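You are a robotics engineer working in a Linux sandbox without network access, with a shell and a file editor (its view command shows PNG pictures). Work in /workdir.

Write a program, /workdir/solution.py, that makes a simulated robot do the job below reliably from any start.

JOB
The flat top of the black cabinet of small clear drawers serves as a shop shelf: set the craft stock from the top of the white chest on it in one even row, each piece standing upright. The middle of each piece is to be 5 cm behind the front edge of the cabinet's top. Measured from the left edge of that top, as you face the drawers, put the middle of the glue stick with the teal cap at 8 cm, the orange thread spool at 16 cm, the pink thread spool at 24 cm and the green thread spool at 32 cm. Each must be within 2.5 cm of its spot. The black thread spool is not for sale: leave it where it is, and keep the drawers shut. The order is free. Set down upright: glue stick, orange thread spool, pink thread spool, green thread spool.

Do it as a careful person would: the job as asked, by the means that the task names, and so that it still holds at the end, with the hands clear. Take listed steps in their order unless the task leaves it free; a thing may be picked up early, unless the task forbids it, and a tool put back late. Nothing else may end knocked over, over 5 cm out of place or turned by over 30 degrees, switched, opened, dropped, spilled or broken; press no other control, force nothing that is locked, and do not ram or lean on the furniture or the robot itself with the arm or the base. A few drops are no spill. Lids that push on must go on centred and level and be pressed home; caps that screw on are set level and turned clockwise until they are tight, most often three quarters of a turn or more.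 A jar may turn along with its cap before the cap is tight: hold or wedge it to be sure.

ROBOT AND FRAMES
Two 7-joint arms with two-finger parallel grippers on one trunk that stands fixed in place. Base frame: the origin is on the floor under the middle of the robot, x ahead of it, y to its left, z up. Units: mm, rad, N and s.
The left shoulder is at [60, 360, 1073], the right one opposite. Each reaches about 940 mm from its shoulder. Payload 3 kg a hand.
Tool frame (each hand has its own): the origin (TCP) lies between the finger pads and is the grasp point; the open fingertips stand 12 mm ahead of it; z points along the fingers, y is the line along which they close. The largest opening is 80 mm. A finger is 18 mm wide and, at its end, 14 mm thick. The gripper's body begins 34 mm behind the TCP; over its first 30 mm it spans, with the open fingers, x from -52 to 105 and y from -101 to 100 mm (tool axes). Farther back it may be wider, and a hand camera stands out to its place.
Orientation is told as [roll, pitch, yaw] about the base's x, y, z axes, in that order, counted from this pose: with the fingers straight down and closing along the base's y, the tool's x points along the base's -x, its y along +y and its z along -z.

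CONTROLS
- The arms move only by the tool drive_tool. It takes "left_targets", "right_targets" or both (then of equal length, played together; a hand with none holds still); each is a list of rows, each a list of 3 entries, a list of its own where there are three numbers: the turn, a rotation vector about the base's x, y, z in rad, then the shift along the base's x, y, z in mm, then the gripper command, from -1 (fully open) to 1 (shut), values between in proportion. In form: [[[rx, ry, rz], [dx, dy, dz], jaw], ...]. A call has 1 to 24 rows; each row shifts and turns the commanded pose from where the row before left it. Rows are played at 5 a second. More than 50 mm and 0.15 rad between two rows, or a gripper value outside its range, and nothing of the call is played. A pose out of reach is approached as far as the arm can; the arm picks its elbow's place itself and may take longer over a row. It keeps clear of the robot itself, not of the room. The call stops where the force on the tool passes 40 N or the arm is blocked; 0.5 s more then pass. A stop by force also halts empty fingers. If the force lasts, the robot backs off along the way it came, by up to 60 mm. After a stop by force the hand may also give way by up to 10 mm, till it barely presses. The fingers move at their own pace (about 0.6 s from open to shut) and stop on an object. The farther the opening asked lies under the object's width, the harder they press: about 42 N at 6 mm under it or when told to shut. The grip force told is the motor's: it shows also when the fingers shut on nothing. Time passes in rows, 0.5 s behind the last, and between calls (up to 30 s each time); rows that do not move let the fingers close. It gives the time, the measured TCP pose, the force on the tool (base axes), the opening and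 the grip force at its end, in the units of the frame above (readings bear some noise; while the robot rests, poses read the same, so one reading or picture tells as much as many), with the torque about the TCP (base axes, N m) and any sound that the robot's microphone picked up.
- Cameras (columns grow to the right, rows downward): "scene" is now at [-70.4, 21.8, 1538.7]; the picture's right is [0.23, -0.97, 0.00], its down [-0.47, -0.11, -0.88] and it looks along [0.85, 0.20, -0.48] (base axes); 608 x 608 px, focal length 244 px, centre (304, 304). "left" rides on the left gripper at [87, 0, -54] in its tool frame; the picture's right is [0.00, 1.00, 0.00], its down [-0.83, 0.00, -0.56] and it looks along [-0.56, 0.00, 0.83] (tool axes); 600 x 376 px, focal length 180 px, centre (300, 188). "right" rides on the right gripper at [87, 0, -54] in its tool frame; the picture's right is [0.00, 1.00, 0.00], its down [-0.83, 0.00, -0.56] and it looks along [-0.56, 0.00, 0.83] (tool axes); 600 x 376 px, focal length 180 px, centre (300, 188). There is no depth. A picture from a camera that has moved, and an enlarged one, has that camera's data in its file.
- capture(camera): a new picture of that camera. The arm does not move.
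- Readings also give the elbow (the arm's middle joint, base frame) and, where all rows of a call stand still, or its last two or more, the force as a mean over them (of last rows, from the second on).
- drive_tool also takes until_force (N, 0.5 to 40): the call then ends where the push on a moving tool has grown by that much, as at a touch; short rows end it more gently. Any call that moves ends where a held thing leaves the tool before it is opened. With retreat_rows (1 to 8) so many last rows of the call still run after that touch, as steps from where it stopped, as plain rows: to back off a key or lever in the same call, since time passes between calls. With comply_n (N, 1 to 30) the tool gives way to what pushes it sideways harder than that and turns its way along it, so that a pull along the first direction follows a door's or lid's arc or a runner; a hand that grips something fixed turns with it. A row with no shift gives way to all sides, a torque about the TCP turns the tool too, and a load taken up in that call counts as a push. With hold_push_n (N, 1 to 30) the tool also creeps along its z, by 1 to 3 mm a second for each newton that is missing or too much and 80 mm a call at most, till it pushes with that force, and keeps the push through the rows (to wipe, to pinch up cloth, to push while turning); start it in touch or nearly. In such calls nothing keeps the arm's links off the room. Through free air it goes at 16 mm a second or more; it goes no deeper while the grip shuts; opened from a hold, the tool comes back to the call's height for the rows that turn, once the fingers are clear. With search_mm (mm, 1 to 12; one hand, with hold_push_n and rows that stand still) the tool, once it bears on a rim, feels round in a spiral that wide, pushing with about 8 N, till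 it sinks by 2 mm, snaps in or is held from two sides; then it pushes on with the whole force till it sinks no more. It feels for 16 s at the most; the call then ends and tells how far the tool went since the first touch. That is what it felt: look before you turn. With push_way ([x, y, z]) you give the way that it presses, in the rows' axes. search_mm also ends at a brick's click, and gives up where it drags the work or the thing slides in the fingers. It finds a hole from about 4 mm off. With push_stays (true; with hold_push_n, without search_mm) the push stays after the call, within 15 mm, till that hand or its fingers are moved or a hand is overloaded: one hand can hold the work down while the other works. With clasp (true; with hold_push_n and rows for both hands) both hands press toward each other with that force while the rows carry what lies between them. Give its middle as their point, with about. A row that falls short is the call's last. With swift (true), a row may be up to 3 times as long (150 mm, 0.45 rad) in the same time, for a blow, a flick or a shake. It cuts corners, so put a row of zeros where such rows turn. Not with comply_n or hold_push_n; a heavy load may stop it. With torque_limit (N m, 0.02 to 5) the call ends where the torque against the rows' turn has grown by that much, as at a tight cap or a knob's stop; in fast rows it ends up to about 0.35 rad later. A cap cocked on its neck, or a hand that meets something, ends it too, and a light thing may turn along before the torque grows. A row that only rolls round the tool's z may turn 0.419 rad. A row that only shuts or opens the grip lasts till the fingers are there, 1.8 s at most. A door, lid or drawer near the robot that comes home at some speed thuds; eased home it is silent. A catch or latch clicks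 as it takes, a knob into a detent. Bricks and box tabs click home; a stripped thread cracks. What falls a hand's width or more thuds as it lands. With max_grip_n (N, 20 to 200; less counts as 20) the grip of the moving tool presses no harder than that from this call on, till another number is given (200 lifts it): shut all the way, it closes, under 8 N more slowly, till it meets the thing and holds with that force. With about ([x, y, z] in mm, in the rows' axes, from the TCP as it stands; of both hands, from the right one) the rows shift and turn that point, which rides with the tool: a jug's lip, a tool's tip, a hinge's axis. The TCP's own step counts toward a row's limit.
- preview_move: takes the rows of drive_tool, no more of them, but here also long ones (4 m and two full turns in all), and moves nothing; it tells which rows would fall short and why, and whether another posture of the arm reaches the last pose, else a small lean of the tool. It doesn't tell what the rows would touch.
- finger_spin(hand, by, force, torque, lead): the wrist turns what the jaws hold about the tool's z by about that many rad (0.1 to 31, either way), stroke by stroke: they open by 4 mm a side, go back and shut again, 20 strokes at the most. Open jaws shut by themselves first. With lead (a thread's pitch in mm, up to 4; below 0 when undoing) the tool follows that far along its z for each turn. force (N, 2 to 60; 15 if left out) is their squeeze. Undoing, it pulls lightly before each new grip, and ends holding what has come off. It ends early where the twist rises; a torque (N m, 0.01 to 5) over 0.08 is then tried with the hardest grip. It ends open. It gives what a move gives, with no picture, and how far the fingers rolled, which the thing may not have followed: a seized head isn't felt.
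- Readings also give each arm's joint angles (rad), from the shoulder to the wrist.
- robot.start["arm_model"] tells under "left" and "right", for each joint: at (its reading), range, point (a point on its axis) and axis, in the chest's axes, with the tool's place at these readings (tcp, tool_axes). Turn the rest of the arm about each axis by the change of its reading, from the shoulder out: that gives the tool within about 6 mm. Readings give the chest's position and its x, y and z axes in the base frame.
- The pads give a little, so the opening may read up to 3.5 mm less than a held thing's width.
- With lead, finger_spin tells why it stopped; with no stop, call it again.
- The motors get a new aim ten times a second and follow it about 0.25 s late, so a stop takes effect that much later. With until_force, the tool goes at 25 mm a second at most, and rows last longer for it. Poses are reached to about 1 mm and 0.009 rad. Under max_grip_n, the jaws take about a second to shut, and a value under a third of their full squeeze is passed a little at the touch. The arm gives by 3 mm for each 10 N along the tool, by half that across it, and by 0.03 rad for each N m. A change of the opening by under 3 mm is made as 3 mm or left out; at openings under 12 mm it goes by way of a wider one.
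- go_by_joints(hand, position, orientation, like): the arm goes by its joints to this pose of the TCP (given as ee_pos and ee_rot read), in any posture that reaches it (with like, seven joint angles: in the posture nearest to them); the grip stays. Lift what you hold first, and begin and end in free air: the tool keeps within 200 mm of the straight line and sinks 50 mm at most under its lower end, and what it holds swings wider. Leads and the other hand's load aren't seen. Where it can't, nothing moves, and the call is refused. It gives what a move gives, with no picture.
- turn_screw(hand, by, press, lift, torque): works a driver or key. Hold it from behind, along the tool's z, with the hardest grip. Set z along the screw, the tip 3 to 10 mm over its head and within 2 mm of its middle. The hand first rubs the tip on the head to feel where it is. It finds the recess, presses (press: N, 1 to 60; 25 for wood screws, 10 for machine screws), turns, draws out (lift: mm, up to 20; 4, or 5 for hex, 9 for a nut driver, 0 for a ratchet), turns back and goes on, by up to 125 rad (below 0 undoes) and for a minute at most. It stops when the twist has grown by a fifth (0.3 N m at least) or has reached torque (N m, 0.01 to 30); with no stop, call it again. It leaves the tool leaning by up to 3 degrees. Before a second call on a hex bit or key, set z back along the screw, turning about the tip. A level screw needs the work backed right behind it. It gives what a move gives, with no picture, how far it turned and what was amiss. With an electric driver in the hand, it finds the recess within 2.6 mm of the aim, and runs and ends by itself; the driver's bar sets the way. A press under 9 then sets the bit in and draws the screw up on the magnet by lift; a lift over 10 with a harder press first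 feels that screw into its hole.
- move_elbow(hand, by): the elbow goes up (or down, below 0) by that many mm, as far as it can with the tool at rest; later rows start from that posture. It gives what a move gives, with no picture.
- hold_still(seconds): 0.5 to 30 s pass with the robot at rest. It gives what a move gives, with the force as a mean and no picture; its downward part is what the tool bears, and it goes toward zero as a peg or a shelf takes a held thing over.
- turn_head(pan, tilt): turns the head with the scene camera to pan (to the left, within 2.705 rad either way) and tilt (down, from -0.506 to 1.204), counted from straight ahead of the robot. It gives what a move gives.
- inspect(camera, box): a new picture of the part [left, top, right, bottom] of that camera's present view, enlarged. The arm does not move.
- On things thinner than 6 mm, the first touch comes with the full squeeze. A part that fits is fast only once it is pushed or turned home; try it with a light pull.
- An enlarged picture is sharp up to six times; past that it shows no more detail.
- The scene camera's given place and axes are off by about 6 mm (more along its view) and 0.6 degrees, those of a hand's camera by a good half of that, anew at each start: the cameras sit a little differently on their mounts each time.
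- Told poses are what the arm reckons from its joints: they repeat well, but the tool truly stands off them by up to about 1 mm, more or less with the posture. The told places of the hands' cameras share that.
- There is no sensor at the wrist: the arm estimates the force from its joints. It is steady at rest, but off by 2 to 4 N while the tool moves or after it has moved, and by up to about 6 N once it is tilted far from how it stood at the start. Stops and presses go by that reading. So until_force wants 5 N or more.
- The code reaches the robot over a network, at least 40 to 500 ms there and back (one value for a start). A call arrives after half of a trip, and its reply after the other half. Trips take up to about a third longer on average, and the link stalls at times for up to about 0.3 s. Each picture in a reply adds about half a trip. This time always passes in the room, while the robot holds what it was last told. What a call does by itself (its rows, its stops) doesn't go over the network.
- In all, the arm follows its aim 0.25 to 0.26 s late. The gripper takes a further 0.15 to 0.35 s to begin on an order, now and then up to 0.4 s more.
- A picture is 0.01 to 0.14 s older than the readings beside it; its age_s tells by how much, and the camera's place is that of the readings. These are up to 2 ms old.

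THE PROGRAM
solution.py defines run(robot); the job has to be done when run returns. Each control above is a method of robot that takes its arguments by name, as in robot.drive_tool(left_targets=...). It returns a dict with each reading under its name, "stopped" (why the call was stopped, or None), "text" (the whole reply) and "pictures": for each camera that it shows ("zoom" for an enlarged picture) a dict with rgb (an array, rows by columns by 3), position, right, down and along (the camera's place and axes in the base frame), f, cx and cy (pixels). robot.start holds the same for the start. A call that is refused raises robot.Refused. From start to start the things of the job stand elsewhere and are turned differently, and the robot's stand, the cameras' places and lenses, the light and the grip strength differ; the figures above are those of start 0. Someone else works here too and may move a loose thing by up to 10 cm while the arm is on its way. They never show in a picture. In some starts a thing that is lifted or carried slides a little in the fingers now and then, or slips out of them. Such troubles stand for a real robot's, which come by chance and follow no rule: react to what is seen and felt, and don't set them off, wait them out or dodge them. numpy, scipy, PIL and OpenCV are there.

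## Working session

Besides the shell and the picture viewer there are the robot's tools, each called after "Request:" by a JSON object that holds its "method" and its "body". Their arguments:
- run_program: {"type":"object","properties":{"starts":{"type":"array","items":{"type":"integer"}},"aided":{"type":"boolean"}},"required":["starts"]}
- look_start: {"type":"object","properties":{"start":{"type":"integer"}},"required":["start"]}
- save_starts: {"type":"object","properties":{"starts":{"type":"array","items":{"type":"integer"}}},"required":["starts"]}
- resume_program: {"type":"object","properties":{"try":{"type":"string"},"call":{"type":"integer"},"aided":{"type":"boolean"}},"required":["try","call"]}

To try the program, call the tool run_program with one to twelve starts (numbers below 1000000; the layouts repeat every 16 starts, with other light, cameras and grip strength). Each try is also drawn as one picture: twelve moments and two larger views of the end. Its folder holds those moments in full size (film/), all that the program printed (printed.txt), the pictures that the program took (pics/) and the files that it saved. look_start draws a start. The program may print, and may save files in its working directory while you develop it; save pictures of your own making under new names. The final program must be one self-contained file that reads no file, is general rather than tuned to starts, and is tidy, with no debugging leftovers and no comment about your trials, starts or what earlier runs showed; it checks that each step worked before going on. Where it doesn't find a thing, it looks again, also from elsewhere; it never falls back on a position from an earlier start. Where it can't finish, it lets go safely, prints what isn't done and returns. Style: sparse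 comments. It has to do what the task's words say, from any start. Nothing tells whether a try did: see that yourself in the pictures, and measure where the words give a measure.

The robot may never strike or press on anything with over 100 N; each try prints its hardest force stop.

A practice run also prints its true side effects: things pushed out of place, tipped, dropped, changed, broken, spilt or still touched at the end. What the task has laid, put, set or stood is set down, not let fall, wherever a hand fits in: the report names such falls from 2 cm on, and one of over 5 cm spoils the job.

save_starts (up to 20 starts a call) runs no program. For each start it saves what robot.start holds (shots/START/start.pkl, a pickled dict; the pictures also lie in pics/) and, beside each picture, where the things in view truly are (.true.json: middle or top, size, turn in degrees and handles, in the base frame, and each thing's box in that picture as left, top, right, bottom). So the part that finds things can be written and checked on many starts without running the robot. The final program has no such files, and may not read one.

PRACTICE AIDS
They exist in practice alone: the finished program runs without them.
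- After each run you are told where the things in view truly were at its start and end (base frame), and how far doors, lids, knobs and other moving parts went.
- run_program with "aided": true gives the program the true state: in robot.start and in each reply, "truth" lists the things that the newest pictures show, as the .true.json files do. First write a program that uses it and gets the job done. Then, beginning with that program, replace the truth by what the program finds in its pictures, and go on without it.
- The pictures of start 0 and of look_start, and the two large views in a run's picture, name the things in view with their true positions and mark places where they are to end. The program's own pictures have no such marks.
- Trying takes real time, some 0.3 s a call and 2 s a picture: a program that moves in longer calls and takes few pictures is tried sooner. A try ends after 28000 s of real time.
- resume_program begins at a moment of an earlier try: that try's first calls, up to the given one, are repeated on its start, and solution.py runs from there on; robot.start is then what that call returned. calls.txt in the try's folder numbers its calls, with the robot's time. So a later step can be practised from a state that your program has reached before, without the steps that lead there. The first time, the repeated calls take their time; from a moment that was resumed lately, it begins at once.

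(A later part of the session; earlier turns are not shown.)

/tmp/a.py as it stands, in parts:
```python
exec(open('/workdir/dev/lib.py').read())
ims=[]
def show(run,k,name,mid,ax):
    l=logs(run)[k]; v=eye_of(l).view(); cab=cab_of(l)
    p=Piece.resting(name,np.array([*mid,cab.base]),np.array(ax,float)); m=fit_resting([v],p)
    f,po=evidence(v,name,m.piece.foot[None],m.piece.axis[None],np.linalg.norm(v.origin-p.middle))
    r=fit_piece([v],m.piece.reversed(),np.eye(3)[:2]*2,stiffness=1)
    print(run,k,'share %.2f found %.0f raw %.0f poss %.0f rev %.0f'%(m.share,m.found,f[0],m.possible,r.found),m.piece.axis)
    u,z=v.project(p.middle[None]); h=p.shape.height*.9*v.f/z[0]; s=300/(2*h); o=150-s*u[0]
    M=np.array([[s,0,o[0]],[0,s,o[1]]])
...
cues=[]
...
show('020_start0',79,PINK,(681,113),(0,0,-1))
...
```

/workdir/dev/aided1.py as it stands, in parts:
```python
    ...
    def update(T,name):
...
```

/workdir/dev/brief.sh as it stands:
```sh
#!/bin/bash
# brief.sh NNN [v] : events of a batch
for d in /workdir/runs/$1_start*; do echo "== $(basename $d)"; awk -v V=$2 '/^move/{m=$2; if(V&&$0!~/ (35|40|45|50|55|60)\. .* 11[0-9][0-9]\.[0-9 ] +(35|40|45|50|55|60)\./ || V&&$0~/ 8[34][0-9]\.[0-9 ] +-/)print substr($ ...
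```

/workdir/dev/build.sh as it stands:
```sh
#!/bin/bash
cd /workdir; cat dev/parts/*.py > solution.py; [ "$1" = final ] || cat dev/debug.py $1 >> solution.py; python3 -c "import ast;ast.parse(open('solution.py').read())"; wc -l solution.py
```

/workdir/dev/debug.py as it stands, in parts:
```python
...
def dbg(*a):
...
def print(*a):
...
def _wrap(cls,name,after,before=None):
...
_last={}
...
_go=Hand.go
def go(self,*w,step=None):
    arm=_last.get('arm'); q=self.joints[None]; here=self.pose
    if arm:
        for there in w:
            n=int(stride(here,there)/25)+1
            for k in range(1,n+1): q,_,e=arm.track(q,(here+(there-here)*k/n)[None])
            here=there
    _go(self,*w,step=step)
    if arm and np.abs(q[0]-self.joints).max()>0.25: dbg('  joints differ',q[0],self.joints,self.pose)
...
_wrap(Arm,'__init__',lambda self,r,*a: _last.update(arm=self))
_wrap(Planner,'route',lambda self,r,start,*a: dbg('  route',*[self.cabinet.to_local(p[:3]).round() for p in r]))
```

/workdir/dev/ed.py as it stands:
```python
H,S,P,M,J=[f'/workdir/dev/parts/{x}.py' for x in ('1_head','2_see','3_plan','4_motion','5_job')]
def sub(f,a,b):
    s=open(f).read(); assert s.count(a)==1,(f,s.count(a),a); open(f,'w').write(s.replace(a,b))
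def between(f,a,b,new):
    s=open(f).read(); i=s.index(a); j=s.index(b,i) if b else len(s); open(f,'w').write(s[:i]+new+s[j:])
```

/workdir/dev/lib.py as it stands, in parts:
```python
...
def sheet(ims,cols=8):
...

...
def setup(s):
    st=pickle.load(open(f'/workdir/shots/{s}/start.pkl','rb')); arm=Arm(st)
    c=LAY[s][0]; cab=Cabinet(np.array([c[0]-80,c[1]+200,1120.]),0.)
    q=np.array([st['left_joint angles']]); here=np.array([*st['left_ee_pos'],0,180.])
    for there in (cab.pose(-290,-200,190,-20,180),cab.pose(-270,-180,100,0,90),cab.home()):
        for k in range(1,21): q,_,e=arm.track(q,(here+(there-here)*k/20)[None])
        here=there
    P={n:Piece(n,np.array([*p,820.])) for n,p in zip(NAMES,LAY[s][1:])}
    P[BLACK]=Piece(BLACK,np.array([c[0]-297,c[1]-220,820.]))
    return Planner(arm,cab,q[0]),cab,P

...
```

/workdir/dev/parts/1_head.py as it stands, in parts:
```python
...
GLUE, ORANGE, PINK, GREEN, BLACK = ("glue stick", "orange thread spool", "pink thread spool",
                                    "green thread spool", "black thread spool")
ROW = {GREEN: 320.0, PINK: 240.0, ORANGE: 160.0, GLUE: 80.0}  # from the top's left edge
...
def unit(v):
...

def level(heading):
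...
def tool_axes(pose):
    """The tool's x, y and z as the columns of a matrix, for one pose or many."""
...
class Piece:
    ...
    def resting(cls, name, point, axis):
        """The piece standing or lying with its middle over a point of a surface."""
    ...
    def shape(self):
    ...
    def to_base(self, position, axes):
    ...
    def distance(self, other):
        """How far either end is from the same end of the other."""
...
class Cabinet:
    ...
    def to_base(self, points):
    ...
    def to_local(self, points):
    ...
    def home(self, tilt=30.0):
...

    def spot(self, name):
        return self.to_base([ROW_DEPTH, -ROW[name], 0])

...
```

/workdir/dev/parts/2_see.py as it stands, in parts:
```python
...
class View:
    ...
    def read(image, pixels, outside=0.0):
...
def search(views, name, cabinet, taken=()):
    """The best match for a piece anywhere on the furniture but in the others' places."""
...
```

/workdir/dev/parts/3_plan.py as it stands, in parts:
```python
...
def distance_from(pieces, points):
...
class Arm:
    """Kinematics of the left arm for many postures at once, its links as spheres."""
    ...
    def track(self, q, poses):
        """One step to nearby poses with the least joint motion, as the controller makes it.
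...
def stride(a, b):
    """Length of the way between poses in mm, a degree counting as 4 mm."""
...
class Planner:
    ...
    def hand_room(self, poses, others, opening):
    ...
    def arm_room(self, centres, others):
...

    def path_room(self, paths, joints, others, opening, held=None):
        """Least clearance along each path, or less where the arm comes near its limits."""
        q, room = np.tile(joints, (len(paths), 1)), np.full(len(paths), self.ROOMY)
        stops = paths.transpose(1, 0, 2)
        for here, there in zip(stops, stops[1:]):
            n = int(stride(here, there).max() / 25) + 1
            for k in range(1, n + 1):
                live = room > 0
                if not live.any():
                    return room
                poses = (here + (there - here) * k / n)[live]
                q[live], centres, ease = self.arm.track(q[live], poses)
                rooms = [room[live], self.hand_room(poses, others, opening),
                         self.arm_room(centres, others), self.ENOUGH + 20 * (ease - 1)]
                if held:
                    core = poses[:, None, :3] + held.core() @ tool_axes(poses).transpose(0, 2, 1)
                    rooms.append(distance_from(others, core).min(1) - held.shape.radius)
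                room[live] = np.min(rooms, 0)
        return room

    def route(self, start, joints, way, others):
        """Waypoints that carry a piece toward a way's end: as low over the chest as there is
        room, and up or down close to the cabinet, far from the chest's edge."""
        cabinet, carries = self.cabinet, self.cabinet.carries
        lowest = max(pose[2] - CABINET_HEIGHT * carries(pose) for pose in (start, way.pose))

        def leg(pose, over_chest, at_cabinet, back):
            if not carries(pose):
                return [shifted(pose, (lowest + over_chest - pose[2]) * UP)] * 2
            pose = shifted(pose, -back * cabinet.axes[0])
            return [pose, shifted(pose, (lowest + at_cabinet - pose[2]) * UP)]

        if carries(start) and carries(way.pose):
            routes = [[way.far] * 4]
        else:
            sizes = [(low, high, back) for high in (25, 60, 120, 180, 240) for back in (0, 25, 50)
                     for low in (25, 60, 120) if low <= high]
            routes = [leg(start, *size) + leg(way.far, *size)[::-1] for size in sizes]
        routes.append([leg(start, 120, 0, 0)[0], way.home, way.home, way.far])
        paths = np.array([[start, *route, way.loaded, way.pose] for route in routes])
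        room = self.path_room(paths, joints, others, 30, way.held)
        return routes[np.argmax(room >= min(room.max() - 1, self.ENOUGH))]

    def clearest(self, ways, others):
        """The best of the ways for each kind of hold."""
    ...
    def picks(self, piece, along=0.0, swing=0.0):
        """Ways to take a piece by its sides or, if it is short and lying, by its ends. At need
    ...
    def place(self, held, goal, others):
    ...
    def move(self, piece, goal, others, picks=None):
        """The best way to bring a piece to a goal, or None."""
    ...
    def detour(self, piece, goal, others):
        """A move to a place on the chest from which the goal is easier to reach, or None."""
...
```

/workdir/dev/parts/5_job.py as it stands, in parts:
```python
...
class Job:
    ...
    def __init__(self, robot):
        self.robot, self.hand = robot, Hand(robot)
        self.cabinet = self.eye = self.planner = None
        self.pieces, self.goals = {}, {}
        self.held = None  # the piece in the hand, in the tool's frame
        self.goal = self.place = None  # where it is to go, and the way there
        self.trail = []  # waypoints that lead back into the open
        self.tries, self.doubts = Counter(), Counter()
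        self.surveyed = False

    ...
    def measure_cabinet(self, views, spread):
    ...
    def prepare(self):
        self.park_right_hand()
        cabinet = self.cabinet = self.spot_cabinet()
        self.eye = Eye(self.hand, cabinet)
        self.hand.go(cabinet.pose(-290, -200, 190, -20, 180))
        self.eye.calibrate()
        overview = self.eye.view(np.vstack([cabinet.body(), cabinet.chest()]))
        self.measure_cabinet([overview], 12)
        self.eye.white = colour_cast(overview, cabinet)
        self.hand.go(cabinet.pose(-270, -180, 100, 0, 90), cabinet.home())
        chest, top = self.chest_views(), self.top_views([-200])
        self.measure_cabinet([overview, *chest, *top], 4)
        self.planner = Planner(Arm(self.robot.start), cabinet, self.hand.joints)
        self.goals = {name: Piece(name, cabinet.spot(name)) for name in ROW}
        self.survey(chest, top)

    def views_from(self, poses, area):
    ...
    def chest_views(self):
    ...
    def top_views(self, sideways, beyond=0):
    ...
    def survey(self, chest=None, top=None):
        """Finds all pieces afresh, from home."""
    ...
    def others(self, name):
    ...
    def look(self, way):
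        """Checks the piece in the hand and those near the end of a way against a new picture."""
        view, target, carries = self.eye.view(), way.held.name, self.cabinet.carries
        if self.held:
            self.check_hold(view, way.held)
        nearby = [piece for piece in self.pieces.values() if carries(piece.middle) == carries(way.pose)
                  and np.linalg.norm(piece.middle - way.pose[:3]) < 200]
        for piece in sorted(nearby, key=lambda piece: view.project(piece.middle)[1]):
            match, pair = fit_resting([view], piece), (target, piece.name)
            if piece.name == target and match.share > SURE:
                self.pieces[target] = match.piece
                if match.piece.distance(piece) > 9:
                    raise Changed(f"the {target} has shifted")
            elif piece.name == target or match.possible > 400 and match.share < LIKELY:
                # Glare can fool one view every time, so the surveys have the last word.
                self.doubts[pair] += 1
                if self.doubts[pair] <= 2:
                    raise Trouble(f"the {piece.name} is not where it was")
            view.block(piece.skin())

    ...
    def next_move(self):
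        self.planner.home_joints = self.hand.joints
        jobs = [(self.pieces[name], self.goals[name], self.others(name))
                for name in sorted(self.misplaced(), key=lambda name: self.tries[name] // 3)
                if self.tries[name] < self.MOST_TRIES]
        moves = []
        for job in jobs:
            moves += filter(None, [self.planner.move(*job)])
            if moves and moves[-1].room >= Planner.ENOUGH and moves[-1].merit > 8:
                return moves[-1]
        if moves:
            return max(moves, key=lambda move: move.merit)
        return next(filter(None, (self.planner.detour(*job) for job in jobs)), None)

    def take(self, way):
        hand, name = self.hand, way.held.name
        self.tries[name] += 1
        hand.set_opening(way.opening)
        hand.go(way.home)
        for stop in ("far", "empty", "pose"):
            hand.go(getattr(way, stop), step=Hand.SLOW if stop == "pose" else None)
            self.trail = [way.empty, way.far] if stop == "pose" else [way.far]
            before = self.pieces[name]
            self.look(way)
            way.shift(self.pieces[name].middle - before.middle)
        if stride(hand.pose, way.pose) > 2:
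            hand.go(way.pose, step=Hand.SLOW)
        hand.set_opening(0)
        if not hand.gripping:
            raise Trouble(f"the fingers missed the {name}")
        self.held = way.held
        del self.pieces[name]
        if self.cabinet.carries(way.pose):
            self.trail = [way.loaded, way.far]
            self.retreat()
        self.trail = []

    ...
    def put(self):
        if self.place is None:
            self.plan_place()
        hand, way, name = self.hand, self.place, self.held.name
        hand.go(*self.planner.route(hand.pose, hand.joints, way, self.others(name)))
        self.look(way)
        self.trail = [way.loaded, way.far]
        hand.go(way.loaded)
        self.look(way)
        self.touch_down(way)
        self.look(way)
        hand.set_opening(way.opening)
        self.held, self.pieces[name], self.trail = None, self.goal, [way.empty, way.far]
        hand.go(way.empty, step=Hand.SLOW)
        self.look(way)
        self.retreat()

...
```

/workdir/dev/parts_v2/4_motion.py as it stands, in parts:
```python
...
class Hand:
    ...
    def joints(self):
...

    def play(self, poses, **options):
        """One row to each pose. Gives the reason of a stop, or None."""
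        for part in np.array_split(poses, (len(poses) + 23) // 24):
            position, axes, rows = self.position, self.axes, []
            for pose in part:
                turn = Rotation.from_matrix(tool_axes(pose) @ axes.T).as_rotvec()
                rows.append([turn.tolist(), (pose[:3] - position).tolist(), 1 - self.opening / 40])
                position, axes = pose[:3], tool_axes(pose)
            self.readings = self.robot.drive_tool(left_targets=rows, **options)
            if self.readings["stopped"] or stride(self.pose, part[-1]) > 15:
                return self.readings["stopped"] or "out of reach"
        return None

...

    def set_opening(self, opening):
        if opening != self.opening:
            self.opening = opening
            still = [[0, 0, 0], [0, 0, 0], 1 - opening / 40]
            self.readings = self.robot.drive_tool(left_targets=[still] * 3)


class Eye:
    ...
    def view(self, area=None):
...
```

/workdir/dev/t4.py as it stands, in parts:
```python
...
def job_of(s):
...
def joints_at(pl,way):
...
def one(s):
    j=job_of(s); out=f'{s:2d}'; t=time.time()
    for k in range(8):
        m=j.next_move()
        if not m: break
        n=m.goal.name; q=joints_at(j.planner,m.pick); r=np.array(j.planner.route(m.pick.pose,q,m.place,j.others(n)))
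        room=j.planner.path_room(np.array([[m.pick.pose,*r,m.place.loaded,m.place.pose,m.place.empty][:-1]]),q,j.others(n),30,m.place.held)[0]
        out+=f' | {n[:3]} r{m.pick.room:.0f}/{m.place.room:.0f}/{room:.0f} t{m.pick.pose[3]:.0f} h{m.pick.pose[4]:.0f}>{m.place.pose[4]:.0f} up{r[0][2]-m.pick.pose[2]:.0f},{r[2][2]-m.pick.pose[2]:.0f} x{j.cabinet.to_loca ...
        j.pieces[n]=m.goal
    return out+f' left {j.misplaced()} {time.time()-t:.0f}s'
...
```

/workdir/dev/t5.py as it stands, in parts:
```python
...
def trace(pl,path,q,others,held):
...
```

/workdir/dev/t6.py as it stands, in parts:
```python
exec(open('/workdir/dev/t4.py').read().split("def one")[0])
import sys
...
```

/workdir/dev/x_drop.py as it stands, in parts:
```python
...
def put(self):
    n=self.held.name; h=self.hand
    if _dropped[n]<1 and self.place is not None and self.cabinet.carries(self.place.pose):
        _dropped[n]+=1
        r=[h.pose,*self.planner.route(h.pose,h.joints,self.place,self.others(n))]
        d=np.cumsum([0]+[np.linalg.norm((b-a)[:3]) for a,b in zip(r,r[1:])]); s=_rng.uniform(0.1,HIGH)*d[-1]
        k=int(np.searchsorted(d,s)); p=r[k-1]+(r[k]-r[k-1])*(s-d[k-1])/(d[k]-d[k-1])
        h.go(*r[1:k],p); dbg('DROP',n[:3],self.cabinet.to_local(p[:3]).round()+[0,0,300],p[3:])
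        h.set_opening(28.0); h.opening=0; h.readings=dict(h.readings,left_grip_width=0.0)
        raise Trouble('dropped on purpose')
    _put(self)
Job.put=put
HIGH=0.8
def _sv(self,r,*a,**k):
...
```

```bash
cd /workdir && cat > /tmp/c.py <<'E'
exec(open('/workdir/dev/t5.py').read().split('for s,names')[0])
np.set_printoptions(precision=2)
j=job_of(4); pl=j.planner; cab=j.cabinet; print(pl.home_joints, pl.arm.range.T)
j.pieces[GLUE]=j.goals[GLUE]
for n,x,y,h in ((PINK,-244,-335,-154),(GREEN,-72,-295,78),(ORANGE,-62,-2,-95)): j.pieces[n]=Piece.resting(n,cab.to_base([x,y,-300]),level(np.array(h*1.)))
for q0 in (pl.home_joints,[-1.7,0.4,2.,2.1,-0.7,0.8,-2.5],[-0.9,-0.2,1.1,2.1,0.1,0.7,-3.]):
    q=np.array([q0])
    for k in range(3): q,c,e=pl.arm.track(q,cab.home()[None])
    pl.home_joints=q[0]; print(q[0],e,c[0,:2].mean(0).round())
    for n in (PINK,GREEN,ORANGE):
        p=j.pieces[n]; o=j.others(n); m=pl.move(p,j.goals[n],o); d=pl.detour(p,j.goals[n],o)
        print('  ',n[:3],m and m.pick.pose,d and d.pick.pose,len(pl.clearest(pl.picks(p),o)))
E
python3 /tmp/c.py; grep -A3 'joints differ' runs/021_start4/dbg.txt | cut -c1-260
```

```text
[ 0.35 -0.13 -0.18  2.11 -0.17  0.64 -2.87] [[-2.86 -1.73 -2.86  0.1  -2.86 -0.58 -3.65]
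 [ 2.86  1.73  2.86  3.04  2.86  3.12  2.08]]
[ 0.35 -0.13 -0.18  2.11 -0.17  0.64 -2.87] [3.13] [ 102.  360. 1397.]
   pin [580.83 113.45 839.52 -20.   206.  ] [580.83 113.45 839.52 -20.   206.  ] 30
   gre None [754.32 155.36 839.16  35.   -12.  ] 1
   ora None [752.57 446.24 839.3  -30.   190.  ] 0
[-1.67  0.38  1.95  2.08 -0.68  0.78 -2.53] [3.65] [ 128.  457. 1378.]
   pin [581.06 113.56 839.6  -15.   206.  ] [580.83 113.45 839.52 -20.   206.  ] 29
   gre None [754.32 155.36 839.16  35.   -12.  ] 1
   ora None [752.57 446.24 839.3  -30.   190.  ] 0
[-0.87 -0.24  0.98  2.11  0.2   0.65 -3.12] [2.1] [  94.  294. 1391.]
   pin [581.06 113.56 839.6  -15.   206.  ] [580.83 113.45 839.52 -20.   206.  ] 27
   gre None [754.32 155.36 839.16  35.   -12.  ] 1
   ora None [752.57 446.24 839.3  -30.   190.  ] 0
  joints differ [-0.8 -0.2  0.9  2.1  0.2  0.6 -3.1] [-1.7  0.4  2.   2.1 -0.7  0.8 -2.5] [ 656.5  268.8 1180.6   30.2   -0.1]
survey gre [755.2 153.1 834.5] [22. 97. -0.] | pin [583.6 112.1 834.5] [-91. -41.   0.] | ora [763.2 447.1 834.5] [  -9. -100.    0.] | glu [689.1 407.  866.3] [  0.   0. 100.] | bla [674.5  30.6 842.3] [  0.   0. 100.] |
LIES thr [-59.  -3.  13.] 90 | seen ora [-62.  -2.] -95 z0
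LIES thr [-243. -335.   13.] 90 | seen pin [-244. -336.] -156 z0
```

```bash
cd /workdir && tail -22 runs/021_start4/dbg.txt | cut -c1-200 | grep -v LIES; grep cabinet runs/021_start4/dbg.txt; sed -i 's/^for q0 in/j.pieces[BLACK]=Piece(BLACK,np.array([674.5,30.6,820]))\nfor q0 in/' /tmp/c.py; python3 /tmp/c.py
```

```text
move glue stick room 12 12 [686.9 405.8 876.5  55.   30. ] [ 873.6  369.1 1176.5   55.    30. ] t208
  look#28 t222 [686. 406. 997.  55.  30.] w52.0 glu [690.  407.4 866.3] [  0.   0. 100.] true [690.0, 407.0, 861.0] tilt 0 intool [-109.5    0.8   80.7]
  look#29 t224 [688. 406. 936.  55.  30.] w52.0 glu [690.1 407.8 866.3] [  0.   0. 100.] true [690.0, 407.0, 861.0] tilt 0 intool [-60.5   0.8  45. ]
  look#30 t227 [688. 407. 877.  55.  30.] w52.0 glu [690.1 408.3 866.3] [  0.   0. 100.] true [690.0, 407.0, 861.0] tilt 0 intool [-11.8   0.6  10.7]
  route [-137.  -43. -219.] [-137.  -43. -219.] [-100.  -81. -219.] [-100.  -81.   72.]
  look#31 t236 [ 726.  368. 1192.   55.   30.] w24.0 glu [ 727.8  369.7 1182.3] [  0.  -0. 100.] held ang 0 true [728.0, 370.0, 1178.0] tilt 0 intool [-10.3  -0.2  10.6]
  look#32 t239 [ 874.  369. 1193.   55.   30.] w24.0 glu [ 875.7  370.  1183. ] [ -0.   0. 100.] held ang 0 true [876.0, 371.0, 1178.0] tilt 0 intool [-10.6  -0.7  11.4]
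  touch [ 0.1 -0.3 -0.3] [-1.1, -1.1, 0.1]
  look#33 t242 [ 874.  369. 1176.   55.   30.] w24.0 glu [ 875.9  370.  1166. ] [ -0.   0. 100.] held ang 0 true [876.0, 370.0, 1162.0] tilt 0 intool [-10.2   0.1  10.2]
  look#34 t247 [ 831.  345. 1210.   55.   30.] w52.0 glu [ 875.3  370.8 1166.3] [  0.   0. 100.] true [876.0, 370.0, 1161.0] tilt 0 intool [-10.3   0.9  70.3]
move none t252
survey gre [755.  153.5 834.5] [22. 97. -0.] | pin [583.7 112.7 834.5] [-91. -41.   0.] | ora [763.1 447.4 834.5] [  -9. -100.    0.] | glu [ 874.2  369.4 1166.3] [  0.   0. 100.] | bla [674.4  31.2 8
move none t268
!! Not done: the green thread spool is not standing in its place.
!! Not done: the pink thread spool is not standing in its place.
!! Not done: the orange thread spool is not standing in its place.
cabinet [ 828.4  448.9 1118.9] 0.4 mount [ 86.6  -5.7 -50.1]
cabinet [ 825.1  450.  1120.8] 0.4 mount [ 86.6  -5.7 -50.1]
[ 0.35 -0.13 -0.18  2.11 -0.17  0.64 -2.87] [[-2.86 -1.73 -2.86  0.1  -2.86 -0.58 -3.65]
 [ 2.86  1.73  2.86  3.04  2.86  3.12  2.08]]
[ 0.35 -0.13 -0.18  2.11 -0.17  0.64 -2.87] [3.13] [ 102.  360. 1397.]
   pin [580.61 113.35 839.42 -25.   206.  ] [580.61 113.35 839.42 -25.   206.  ] 34
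   gre None [754.32 155.36 839.16  35.   -12.  ] 1
   ora None [752.57 446.24 839.3  -30.   190.  ] 0
[-1.67  0.38  1.95  2.08 -0.68  0.78 -2.53] [3.65] [ 128.  457. 1378.]
   pin [580.83 113.45 839.52 -20.   206.  ] [580.83 113.45 839.52 -20.   206.  ] 31
   gre None [754.32 155.36 839.16  35.   -12.  ] 1
   ora None [752.57 446.24 839.3  -30.   190.  ] 0
[-0.87 -0.24  0.98  2.11  0.2   0.65 -3.12] [2.1] [  94.  294. 1391.]
   pin [581.06 113.56 839.6  -15.   206.  ] [580.83 113.45 839.52 -20.   206.  ] 29
   gre None [754.32 155.36 839.16  35.   -12.  ] 1
   ora None [752.57 446.24 839.3  -30.   190.  ] 0
```

```bash
cd /workdir && tail -22 runs/021_start4/calls.txt | head -8; cat > /tmp/b.py <<'E'
exec(open('/tmp/a.py').read().split("show('020")[0])
for k in (47,48,49): show('021_start8',k,PINK,(681,185),(-.98,-.19,0))
sheet(ims+cues,3)
E
python3 /tmp/b.py
cat > solution.py <<'E'
import numpy as np
def run(robot):
    s=robot.start; print(s['left_ee_pos'],s['left_ee_rot'],s['left_joint angles'],s['left_elbow'])
    r=robot.preview_move(left_targets=[[[0,0,0],[-100,0,60],0],[[0,0,0],[0,0,-300],0],[[0,0,0],[600,0,0],0]]); print({k:v for k,v in r.items() if k not in ('pictures','truth')})
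    robot.drive_tool(left_targets=[[[0,0,0],[-20,0,12],0]]*5)
    r=robot.go_by_joints(hand='left',position=s['left_ee_pos'],orientation=s['left_ee_rot'],like=[0.35,-0.13,-0.18,2.11,-0.17,0.64,-2.87]); print(r['text'][:900])
E
```

```text
125 239.1 s drive_tool
126 239.3 s capture
127 242.4 s drive_tool
128 242.7 s capture
129 244.6 s drive_tool
130 246.7 s drive_tool
131 246.9 s capture
132 248.1 s drive_tool
021_start8 47 share 0.92 found 730 raw 730 poss 792 rev 580 [-1.  -0.2  0. ]
021_start8 48 share 0.94 found 572 raw 572 poss 609 rev 314 [-1.  -0.2  0. ]
021_start8 49 share 0.85 found 419 raw 419 poss 491 rev 135 [-1.  -0.2  0. ]
```

View /workdir/dev/m.png

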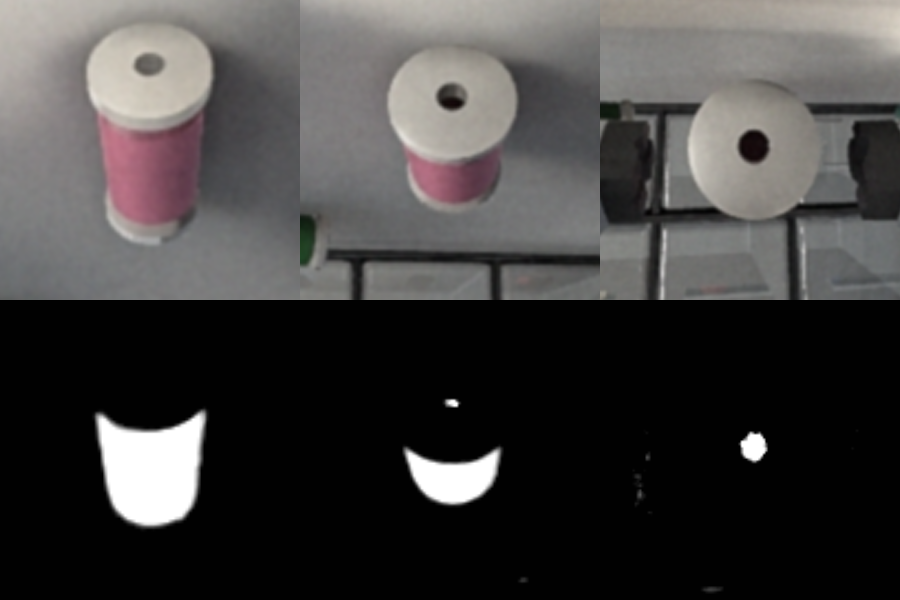

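Request:
{"method": "resume_program", "body": {"try": "021_start4", "call": 133}}

```text
start 4: the program ran to its end; ended at 255 s after 3 calls; force stops 0; side effects: thread spool tipped; thread spool tipped; thread spool tipped; thread spool was dropped, not set down; thread spool was dropped, not set down; thread spool was dropped, not set down; picture: runs/022_start4/film.png
truly, at the start (base frame, mm): glue stick middle [684.0, 410.0, 861.0], turned -90.0 degrees; button cabinet top top [908.0, 250.0, 1120.0], turned -90.0 degrees; thread spool middle [709.0, 357.0, 841.0], turned 90.0 degrees; thread spool middle [647.0, 189.0, 841.0], turned -180.0 degrees; thread spool middle [675.0, 116.0, 841.0], turned 14.0 degrees; part-used ball of yarn middle [820.0, 40.0, 1561.0], turned 50.0 degrees
truly, at the end (base frame, mm): glue stick middle [876.0, 370.0, 1161.0], turned -92.0 degrees; button cabinet top top [908.0, 250.0, 1120.0], turned -90.0 degrees; thread spool middle [766.0, 447.0, 834.0], turned -5.0 degrees; thread spool middle [585.0, 113.0, 834.0], turned -63.0 degrees; thread spool middle [756.0, 153.0, 834.0], turned -12.0 degrees; glue stick cap middle [876.0, 370.0, 1200.0], turned -92.0 degrees; top left button cabinet drawer middle [903.0, 395.0, 1068.0], slid to 0.0 (shut 0.0, open 125.0); top second button cabinet drawer middle [903.0, 298.0, 1068.0], slid to 0.0 (shut 0.0, open 125.0); second left button cabinet drawer middle [903.0, 395.0, 995.0], slid to 0.0 (shut 0.0, open 125.0); top third button cabinet drawer middle [903.0, 201.0, 1068.0], slid to 0.0 (shut 0.0, open 125.0); second second button cabinet drawer middle [903.0, 298.0, 995.0], slid to 0.0 (shut 0.0, open 125.0); second third button cabinet drawer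 middle [903.0, 201.0, 995.0], slid to 0.0 (shut 0.0, open 125.0); third left button cabinet drawer middle [903.0, 395.0, 922.0], slid to 0.0 (shut 0.0, open 125.0); third second button cabinet drawer middle [903.0, 298.0, 922.0], slid to 0.0 (shut 0.0, open 125.0); top right button cabinet drawer middle [903.0, 104.0, 1068.0], slid to 0.0 (shut 0.0, open 125.0); third third button cabinet drawer middle [903.0, 201.0, 922.0], slid to 0.0 (shut 0.0, open 125.0)
truly, parts that move: pattern book front half turns from 0 (shut) to 180 (open) degrees: -0 at the start, -0 to -0 on the way, -0 at the end; top second button cabinet drawer slides from 0 (shut) to 125 (open) mm: 0 at the start, 0 to 0 on the way, 0 at the end; top third button cabinet drawer slides from 0 (shut) to 125 (open) mm: 0 at the start, 0 to 0 on the way, 0 at the end; top left button cabinet drawer slides from 0 (shut) to 125 (open) mm: 0 at the start, 0 to 0 on the way, 0 at the end; top right button cabinet drawer slides from 0 (shut) to 125 (open) mm: 0 at the start, 0 to 0 on the way, 0 at the end; second second button cabinet drawer slides from 0 (shut) to 125 (open) mm: 0 at the start, 0 to 0 on the way, 0 at the end; second third button cabinet drawer slides from 0 (shut) to 125 (open) mm: 0 at the start, 0 to 0 on the way, 0 at the end; second left button cabinet drawer slides from 0 (shut) to 125 (open) mm: 0 at the start, 0 to 0 on the way, 0 at the end
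[750.9, 367.6, 1191.9] [-0.002, 0.961, -2.621] [-1.841, -0.309, 1.747, 1.981, -0.578, 0.298, -2.082] [167.9, 275.9, 1370.1]
{'stopped': None, 'text': 'left hand would fall short: row 3 (row 3: joint 1 at its end (1 is at the shoulder); short by 267.0 mm and 0.0 rad; no clear posture reaches the last pose from here)', 'left hand would fall short': 'row 3 (row 3: joint 1 at its end (1 is at the shoulder); short by 267.0 mm and 0.0 rad; no clear posture reaches the last pose from here)'}
clock: 255.2
left_ee_pos: [750.6, 367.4, 1192.3]
left_ee_rot: [0.005, 0.962, -2.614]
left_contact_force: [-0.5, 0.7, -0.8]
left_ft_torque: [0.4, -0.04, -0.23]
left_grip_width: 40.0
left_gripper_force: 0.0
left_joint angles: [0.799, 0.113, -0.82, 1.936, -0.972, 0.435, -1.838]
left_elbow: [167.1, 336.0, 1381.1]
right_ee_pos: [400.4, -329.9, 1349.8]
right_ee_rot: [0.002, -0.002, 0.0]
right_contact_force: [-0.4, 0.5, 0.3]
right_ft_torque: [-0.1, -0.14, -0.19]
right_grip_width: 80.0
right_gripper_force: 0.1
right_joint angles: [0.382, -0.579, -0.178, 1.89, -0.099, 1.82, 0.208]
right_elbow: [-32.0, -413.0, 1382.1]
chest position: [0.1, 0.1, 1073.1]
chest axes: [[1.0, -0.0001, 0.0], [0.0001, 1.0, 0.0], [0.0, 0.0, 1.0]]
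head pan, tilt: [0.044, 0.464]
```

```bash
cd /workdir && cat > /tmp/e.py <<'E'
import sys; sys.path.insert(0,'/workdir/dev')
from ed import *
sub(H,'''    def spot(self, name)''','''    def aloft(self):
        return self.pose(-260, -180, 120, 30)

    def spot(self, name)''')
between(P,"    def path_room(self","    def route(self",'''    def path_room(self, paths, joints, others, opening, held=None):
        """Least clearance along each path. One that takes the arm near its limits counts as
        too tight, but as better than a collision."""
        q, room = np.tile(joints, (len(paths), 1)), np.full(len(paths), self.ROOMY)
        stops = paths.transpose(1, 0, 2)
        for here, there in zip(stops, stops[1:]):
            n = int(stride(here, there).max() / 25) + 1
            for k in range(1, n + 1):
                live = room >= (0 if held else self.LEAST)
                if not live.any():
                    return room
                poses = (here + (there - here) * k / n)[live]
                q[live], centres, ease = self.arm.track(q[live], poses)
                rooms = [room[live], self.hand_room(poses, others, opening),
                         self.arm_room(centres, others),
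                         np.maximum(self.ENOUGH + 20 * (ease - 1), self.LEAST - 1)]
                if held:
                    core = poses[:, None, :3] + held.core() @ tool_axes(poses).transpose(0, 2, 1)
                    rooms.append(distance_from(others, core).min(1) - held.shape.radius)
                room[live] = np.min(rooms, 0)
        return room

''')
sub(P,'''    def route(self, start, joints, way, others):
        """Waypoints that carry a piece toward a way's end: as low over the chest as there is
        room, and up or down close to the cabinet, far from the chest's edge."""''','''    def routes(self, start, joints, way, others):
        """Lists of waypoints that carry a piece toward a way's end. The first ones keep low
        over the chest and go up or down close to the cabinet, far from the chest's edge."""''')
sub(P,'''        return routes[np.argmax(room >= min(room.max() - 1, self.ENOUGH))]
''','''        order = np.argsort(-np.minimum(room.round(), self.ENOUGH), kind="stable")
        return [routes[i] for i in order if room[i] >= min(room.max(), self.LEAST - 1)]
''')
between(M,"    def play(self","    def go(self",'''    def rows(self, poses):
        position, axes, rows = self.position, self.axes, []
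        for pose in poses:
            turn = Rotation.from_matrix(tool_axes(pose) @ axes.T).as_rotvec()
            rows.append([turn.tolist(), (pose[:3] - position).tolist(), 1 - self.opening / 40])
            position, axes = pose[:3], tool_axes(pose)
        return rows

    def reaches(self, *waypoints):
        return "left hand would fall short" not in self.robot.preview_move(
            left_targets=self.rows(waypoints))

    def play(self, poses, **options):
        """One row to each pose. Gives the reason of a stop, or None."""
        for part in np.array_split(poses, (len(poses) + 23) // 24):
            self.readings = self.robot.drive_tool(left_targets=self.rows(part), **options)
            if self.readings["stopped"] or stride(self.pose, part[-1]) > 15:
                return self.readings["stopped"] or "out of reach"
        return None

''')
sub(M,'''    def set_opening(self''','''    def take_posture(self, joints):
        self.readings = self.robot.go_by_joints(
            hand="left", position=self.readings["left_ee_pos"],
            orientation=self.readings["left_ee_rot"], like=joints.tolist())

    def set_opening(self''')
sub(J,"self.cabinet = self.eye = self.planner = None","self.cabinet = self.eye = self.planner = self.posture = None")
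sub(J,'''        self.hand.go(cabinet.pose(-270, -180, 100, 0, 90), cabinet.home())
        chest, top = self.chest_views(), self.top_views([-200])
        self.measure_cabinet([overview, *chest, *top], 4)
        self.planner = Planner(Arm(self.robot.start), cabinet, self.hand.joints)
        self.goals = {name: Piece(name, cabinet.spot(name)) for name in ROW}
        self.survey(chest, top)
''','''        self.hand.go(cabinet.pose(-270, -180, 130, 0, 90), cabinet.aloft())
        self.posture = self.hand.joints
        self.hand.go(cabinet.home())
        planner = Planner(Arm(self.robot.start), cabinet, self.hand.joints)
        chest, top = self.chest_views(), self.top_views([-200])
        self.measure_cabinet([overview, *chest, *top], 4)
        self.planner = planner
        self.goals = {name: Piece(name, cabinet.spot(name)) for name in ROW}
        self.survey(chest, top)

    def straighten_arm(self):
        """The joints drift from round to round. At home, this brings them back."""
        if np.abs(self.hand.joints - self.planner.home_joints).max() > 0.6:
            self.hand.go(self.cabinet.aloft())
            self.hand.take_posture(self.posture)
            self.hand.go(self.cabinet.home())
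''')
sub(J,"        self.planner.home_joints = self.hand.joints\n","")
sub(J,'''        self.tries[name] += 1
''','''        self.tries[name] += 1
        self.straighten_arm()
''')
sub(J,'''        hand.go(*self.planner.route(hand.pose, hand.joints, way, self.others(name)))
''','''        routes = self.planner.routes(hand.pose, hand.joints, way, self.others(name))
        hand.go(*next((route for route in routes[:12] if hand.reaches(*route, way.pose)), routes[0]))
''')
sub(J,'''                self.pieces[target] = match.piece
                if match.piece.distance(piece) > 9:
''','''                if unit(view.origin - piece.middle)[2] > 0.6:  # a flat view gives no distance
                    self.pieces[target] = match.piece
                if self.pieces[target].distance(piece) > 9:
''')
D='/workdir/dev/debug.py'
between(D,"_wrap(Planner,'route'",None,'''_wrap(Planner,'routes',lambda self,r,start,*a: dbg('  route',len(r),*[self.cabinet.to_local(p[:3]).round() for p in r[0]]))
_wrap(Hand,'reaches',lambda self,r,*a: r or dbg('  VETO',self.robot.preview_move(left_targets=self.rows(a))['text']))
_wrap(Hand,'take_posture',lambda self,r,j: dbg('  RESET',_last['q'],self.joints),lambda self,j: _last.update(q=self.joints))
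''')
sub('/workdir/dev/x_drop.py',"self.planner.route(h.pose,h.joints,self.place,self.others(n))]","self.planner.routes(h.pose,h.joints,self.place,self.others(n))[0]]")
sub('/workdir/dev/x_drop.py',"HIGH=0.8","HIGH=0.55")
sub('/workdir/dev/lib.py',"cab.pose(-270,-180,100,0,90),cab.home()","cab.pose(-270,-180,130,0,90),cab.aloft(),cab.home()")
sub('/workdir/dev/t4.py',"j.planner.route(m.pick.pose,q,m.place,j.others(n))","j.planner.routes(m.pick.pose,q,m.place,j.others(n))[0]")
sub('/workdir/dev/brief.sh',"/joints differ|DROP/","/joints differ|DROP|VETO/")
E
python3 /tmp/e.py; export OMP_NUM_THREADS=1 OPENBLAS_NUM_THREADS=1; python3 dev/t4.py | sed 's/ x-75//g' | cut -c1-200; cat > /tmp/b.py <<'E'
exec(open('/tmp/a.py').read().split("show('020")[0])
import re
def kof(run,msg):
    L=open(f'/workdir/runs/{run}/dbg.txt').read().split('\n'); i=[k for k,x in enumerate(L) if msg in x][0]; print(L[i-1]); return int(re.search(r'look#(\d+)',L[i-1])[1])
show('021_start8',kof('021_start8','!! the orange'),ORANGE,(640,363),(0,1,0))
sheet(ims+cues,2)
for s in (0,1,6,8): print(setup(s)[0].home_joints)
E
python3 /tmp/b.py
```

```text
 0 | gre r14/14/3 t45 h0>-15 up25,60 | pin r14/14/14 t45 h0>-8 up25,25 | ora r14/14/12 t45 h15>-8 up120,120 | glu r18/18/11 t55 h30>0 up25,240 left [] 8s
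 1 | pin r14/14/9 t45 h-15>-15 up120,334 x-170 | glu r18/18/10 t55 h30>0 up60,180 | gre r14/14/13 t35 h0>0 up25,25 | ora r14/7/7 t45 h15>8 up25,25 left [] 12s
 2 | ora r14/14/14 t45 h15>-8 up60,120 | glu r18/18/10 t55 h30>0 up60,180 | pin r5/9/10 t25 h15>-8 up25,25 x-100 | gre r8/14/8 t35 h225>0 up120,334 x-170 left [] 10s
 3 | pin r14/14/14 t45 h0>-8 up60,120 | ora r14/14/14 t45 h15>0 up25,120 | glu r18/17/12 t55 h30>8 up120,120 | gre r13/14/13 t35 h225>8 up120,334 x-170 left [] 9s
 4 | gre r13/14/14 t45 h30>-15 up25,60 | pin r14/14/9 t45 h0>-8 up60,120 | ora r14/14/14 t45 h75>0 up25,120 | glu r18/17/15 t55 h30>8 up25,120 left [] 7s
 5 | gre r14/14/14 t45 h-15>-22 up60,120 | pin r14/14/14 t45 h0>-15 up120,120 | glu r12/18/8 t55 h15>0 up60,240 | ora r14/7/7 t45 h15>8 up25,25 left [] 7s
 6 | gre r14/14/13 t50 h45>-15 up25,25 | pin r14/14/14 t45 h0>-15 up60,120 | ora r14/14/13 t45 h15>-8 up25,60 | glu r18/18/10 t55 h30>0 up25,180 left [] 7s
 7 | gre r11/14/14 t45 h75>-22 up25,25 | pin r14/14/14 t45 h0>-15 up25,120 | ora r14/14/14 t45 h0>-8 up120,120 | glu r18/18/13 t55 h30>0 up25,180 left [] 8s
 8 | gre r11/14/9 t55 h0>-15 up25,180 | pin r14/14/14 t45 h0>-8 up25,120 | ora r14/14/14 t45 h45>-8 up25,120 | glu r18/18/13 t55 h30>0 up25,240 left [] 4s
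 9 | gre r14/14/14 t45 h0>-22 up25,60 | pin r14/14/10 t45 h-15>-15 up120,120 | ora r14/14/14 t45 h60>-8 up25,120 | glu r18/18/18 t55 h30>0 up25,240 left [] 5s
10 | gre r14/14/9 t45 h-15>-22 up60,120 | pin r14/14/14 t45 h0>-15 up25,120 | glu r18/18/10 t55 h15>0 up25,240 | ora r14/7/7 t45 h15>8 up25,25 left [] 9s
11 | gre r14/14/14 t45 h15>-22 up25,60 | pin r14/14/14 t45 h-15>-15 up120,180 | ora r14/14/14 t45 h15>-8 up120,120 | glu r18/18/18 t55 h30>0 up25,240 left [] 6s
12 | gre r14/14/14 t45 h-15>-22 up25,120 | pin r14/14/14 t45 h0>-15 up25,120 | ora r14/14/14 t45 h15>-8 up25,120 | glu r18/18/8 t55 h15>0 up120,180 x-125 left [] 5s
13 | pin r14/14/14 t45 h0>-15 up25,120 | gre r14/14/14 t45 h0>0 up25,25 | ora r14/14/14 t45 h0>-8 up120,180 | glu r18/18/8 t55 h30>0 up60,180 x-125 left [] 5s
14 | gre r14/14/14 t40 h0>-15 up25,25 | pin r14/14/9 t45 h0>-8 up60,120 | ora r14/14/14 t45 h45>0 up25,120 | glu r18/17/9 t55 h30>8 up25,120 x-100 left [] 5s
15 | pin r9/14/11 t45 h-15>-15 up120,334 x-170 | ora r14/14/14 t45 h60>-8 up25,120 | glu r18/18/12 t55 h30>0 up25,180 | gre r5/14/10 t40 h-30>0 up25,25 left [] 7s
  look#30 t208 [638. 369. 842. -35.  89.] w52.1 ora [638.  365.6 836.9] [ -0. 100.   0.] true [637.0, 363.0, 834.0] tilt 90 intool [-0.1 -0.9  9.8]
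021_start8 30 share 0.27 found 323 raw 338 poss 1215 rev 336 [0.1 1.  0. ]
[ 0.3 -0.1 -0.1  2.1 -0.2  0.6 -2.9]
[ 0.3 -0.1 -0.1  2.1 -0.2  0.7 -2.8]
[ 0.2  0.1  0.   1.9 -0.2  0.7 -2.8]
[ 0.2  0.  -0.1  1.9 -0.1  0.7 -2.9]
```

View /workdir/dev/m.png

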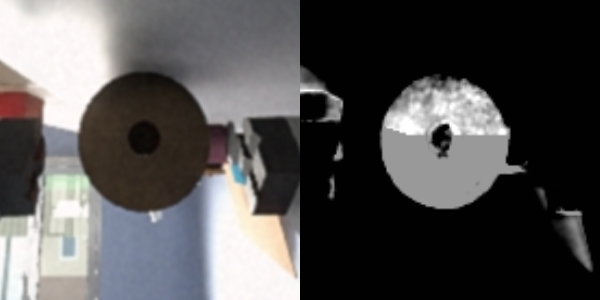

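```bash
cd /workdir && cat > /tmp/e.py <<'E'
import sys; sys.path.insert(0,'/workdir/dev')
from ed import *
sub(J,'''                if unit(view.origin - piece.middle)[2] > 0.6:  # a flat view gives no distance
                    self.pieces[target] = match.piece
                if self.pieces[target].distance(piece) > 9:
''','''                self.pieces[target] = match.piece
                if match.piece.distance(piece) > 9:
''')
sub(J,'''                  and np.linalg.norm(piece.middle - way.pose[:3]) < 200]
''','''                  and np.linalg.norm(piece.middle - way.pose[:3]) < 200
                  and unit(view.origin - piece.middle)[2] > 0.58]  # flat views tell too little
''')
E
python3 /tmp/e.py; cat > /tmp/c.py <<'E'
exec(open('/workdir/dev/t5.py').read().split('for s,names')[0])
j=job_of(0)
n=GREEN; pl=j.planner; m=pl.move(j.pieces[n],j.goals[n],j.others(n)); q=joints_at(pl,m.pick); print(m.pick.pose,m.place.far,np.round(q*100))
R=pl.routes(m.pick.pose,q,m.place,j.others(n)); print(len(R))
for r in R[:1]+R[-1:]:
  print(trace(pl,[m.pick.pose,*r,m.place.loaded,m.place.pose],q,j.others(n),m.place.held))
qq=pl.home_joints[None]; path=[j.cabinet.home(),m.pick.home,m.pick.far,m.pick.loaded,m.pick.pose,*R[0],m.place.loaded,m.place.pose]
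for here,there in zip(path,path[1:]):
    N=int(stride(here,there)/25)+1
    for k in range(1,N+1):
        qq,c,e=pl.arm.track(qq,(here+(there-here)*k/N)[None])
        if k%2==0 or k==N: print(np.round(qq[0]*100),round(e[0],2),'*'*(k==N))
E
python3 /tmp/c.py
```

```text
[731.9 119.  846.1  45.    0. ] [ 753.   130.5 1162.1   45.   -15. ] [  42.   71.  -16.  172. -183.   14. -102.]
37
{'ease': (-11, 3, 1, 11, array([ 0.2,  0.6, -0.1,  1.7, -1.5, -0.1, -1.6]))}
{'ease': (-44, 4, 2, 7, array([ 0.8,  0.9, -1.2,  0.9, -2.1, -1. , -0.4]))}
[  26.  -16.  -11.  224.  -30.   39. -276.] 3.2 
[  22.  -17.   -9.  228.  -41.   27. -267.] 3.02 *
[  18.   -7.   -3.  226.  -57.   20. -248.] 3.11 
[  17.    4.    0.  221.  -79.   17. -223.] 2.98 
[  21.   16.   -1.  213. -102.   16. -199.] 2.94 
[  27.   28.   -5.  203. -118.   16. -179.] 2.95 
[  34.   40.   -8.  194. -130.   17. -164.] 2.97 
[  36.   46.   -9.  188. -134.   17. -158.] 3.0 *
[  41.   56.  -16.  183. -153.   14. -136.] 2.85 
[  44.   66.  -19.  176. -172.   12. -113.] 2.78 *
[  44.   71.  -19.  172. -182.   13. -102.] 2.81 *
[  45.   66.  -20.  176. -172.   12. -113.] 2.77 *
[  45.   66.  -20.  176. -172.   12. -113.] 2.77 *
[  39.   67.  -21.  168. -180.   -6. -121.] 1.7 
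[  38.   69.  -24.  163. -180.  -16. -128.] 1.0 *
[  77.   78.  -78.  154. -179.  -44. -101.] 0.54 
[  85.   80.  -93.  144. -191.  -56.  -81.] 0.05 
[  88.   82. -104.  133. -198.  -68.  -67.] -0.4 
[  87.   84. -111.  120. -203.  -79.  -55.] -0.87 
[  82.   88. -117.  101. -205.  -92.  -43.] -1.39 
[  77.   90. -119.   87. -205. -100.  -35.] -1.7 *
[  39.  120. -159.   15. -159. -123.   -3.] 0.0 
[  37.  122. -159.   15. -158. -122.   -5.] 0.0 
[  57.  122. -158.   55. -157. -120.  -28.] 0.0 *
[  36.  125. -157.   15. -158. -121.   -6.] 0.0 *
```

```bash
cd /workdir && dev/build.sh dev/x_drop.py
```

```text
1421 solution.py
```

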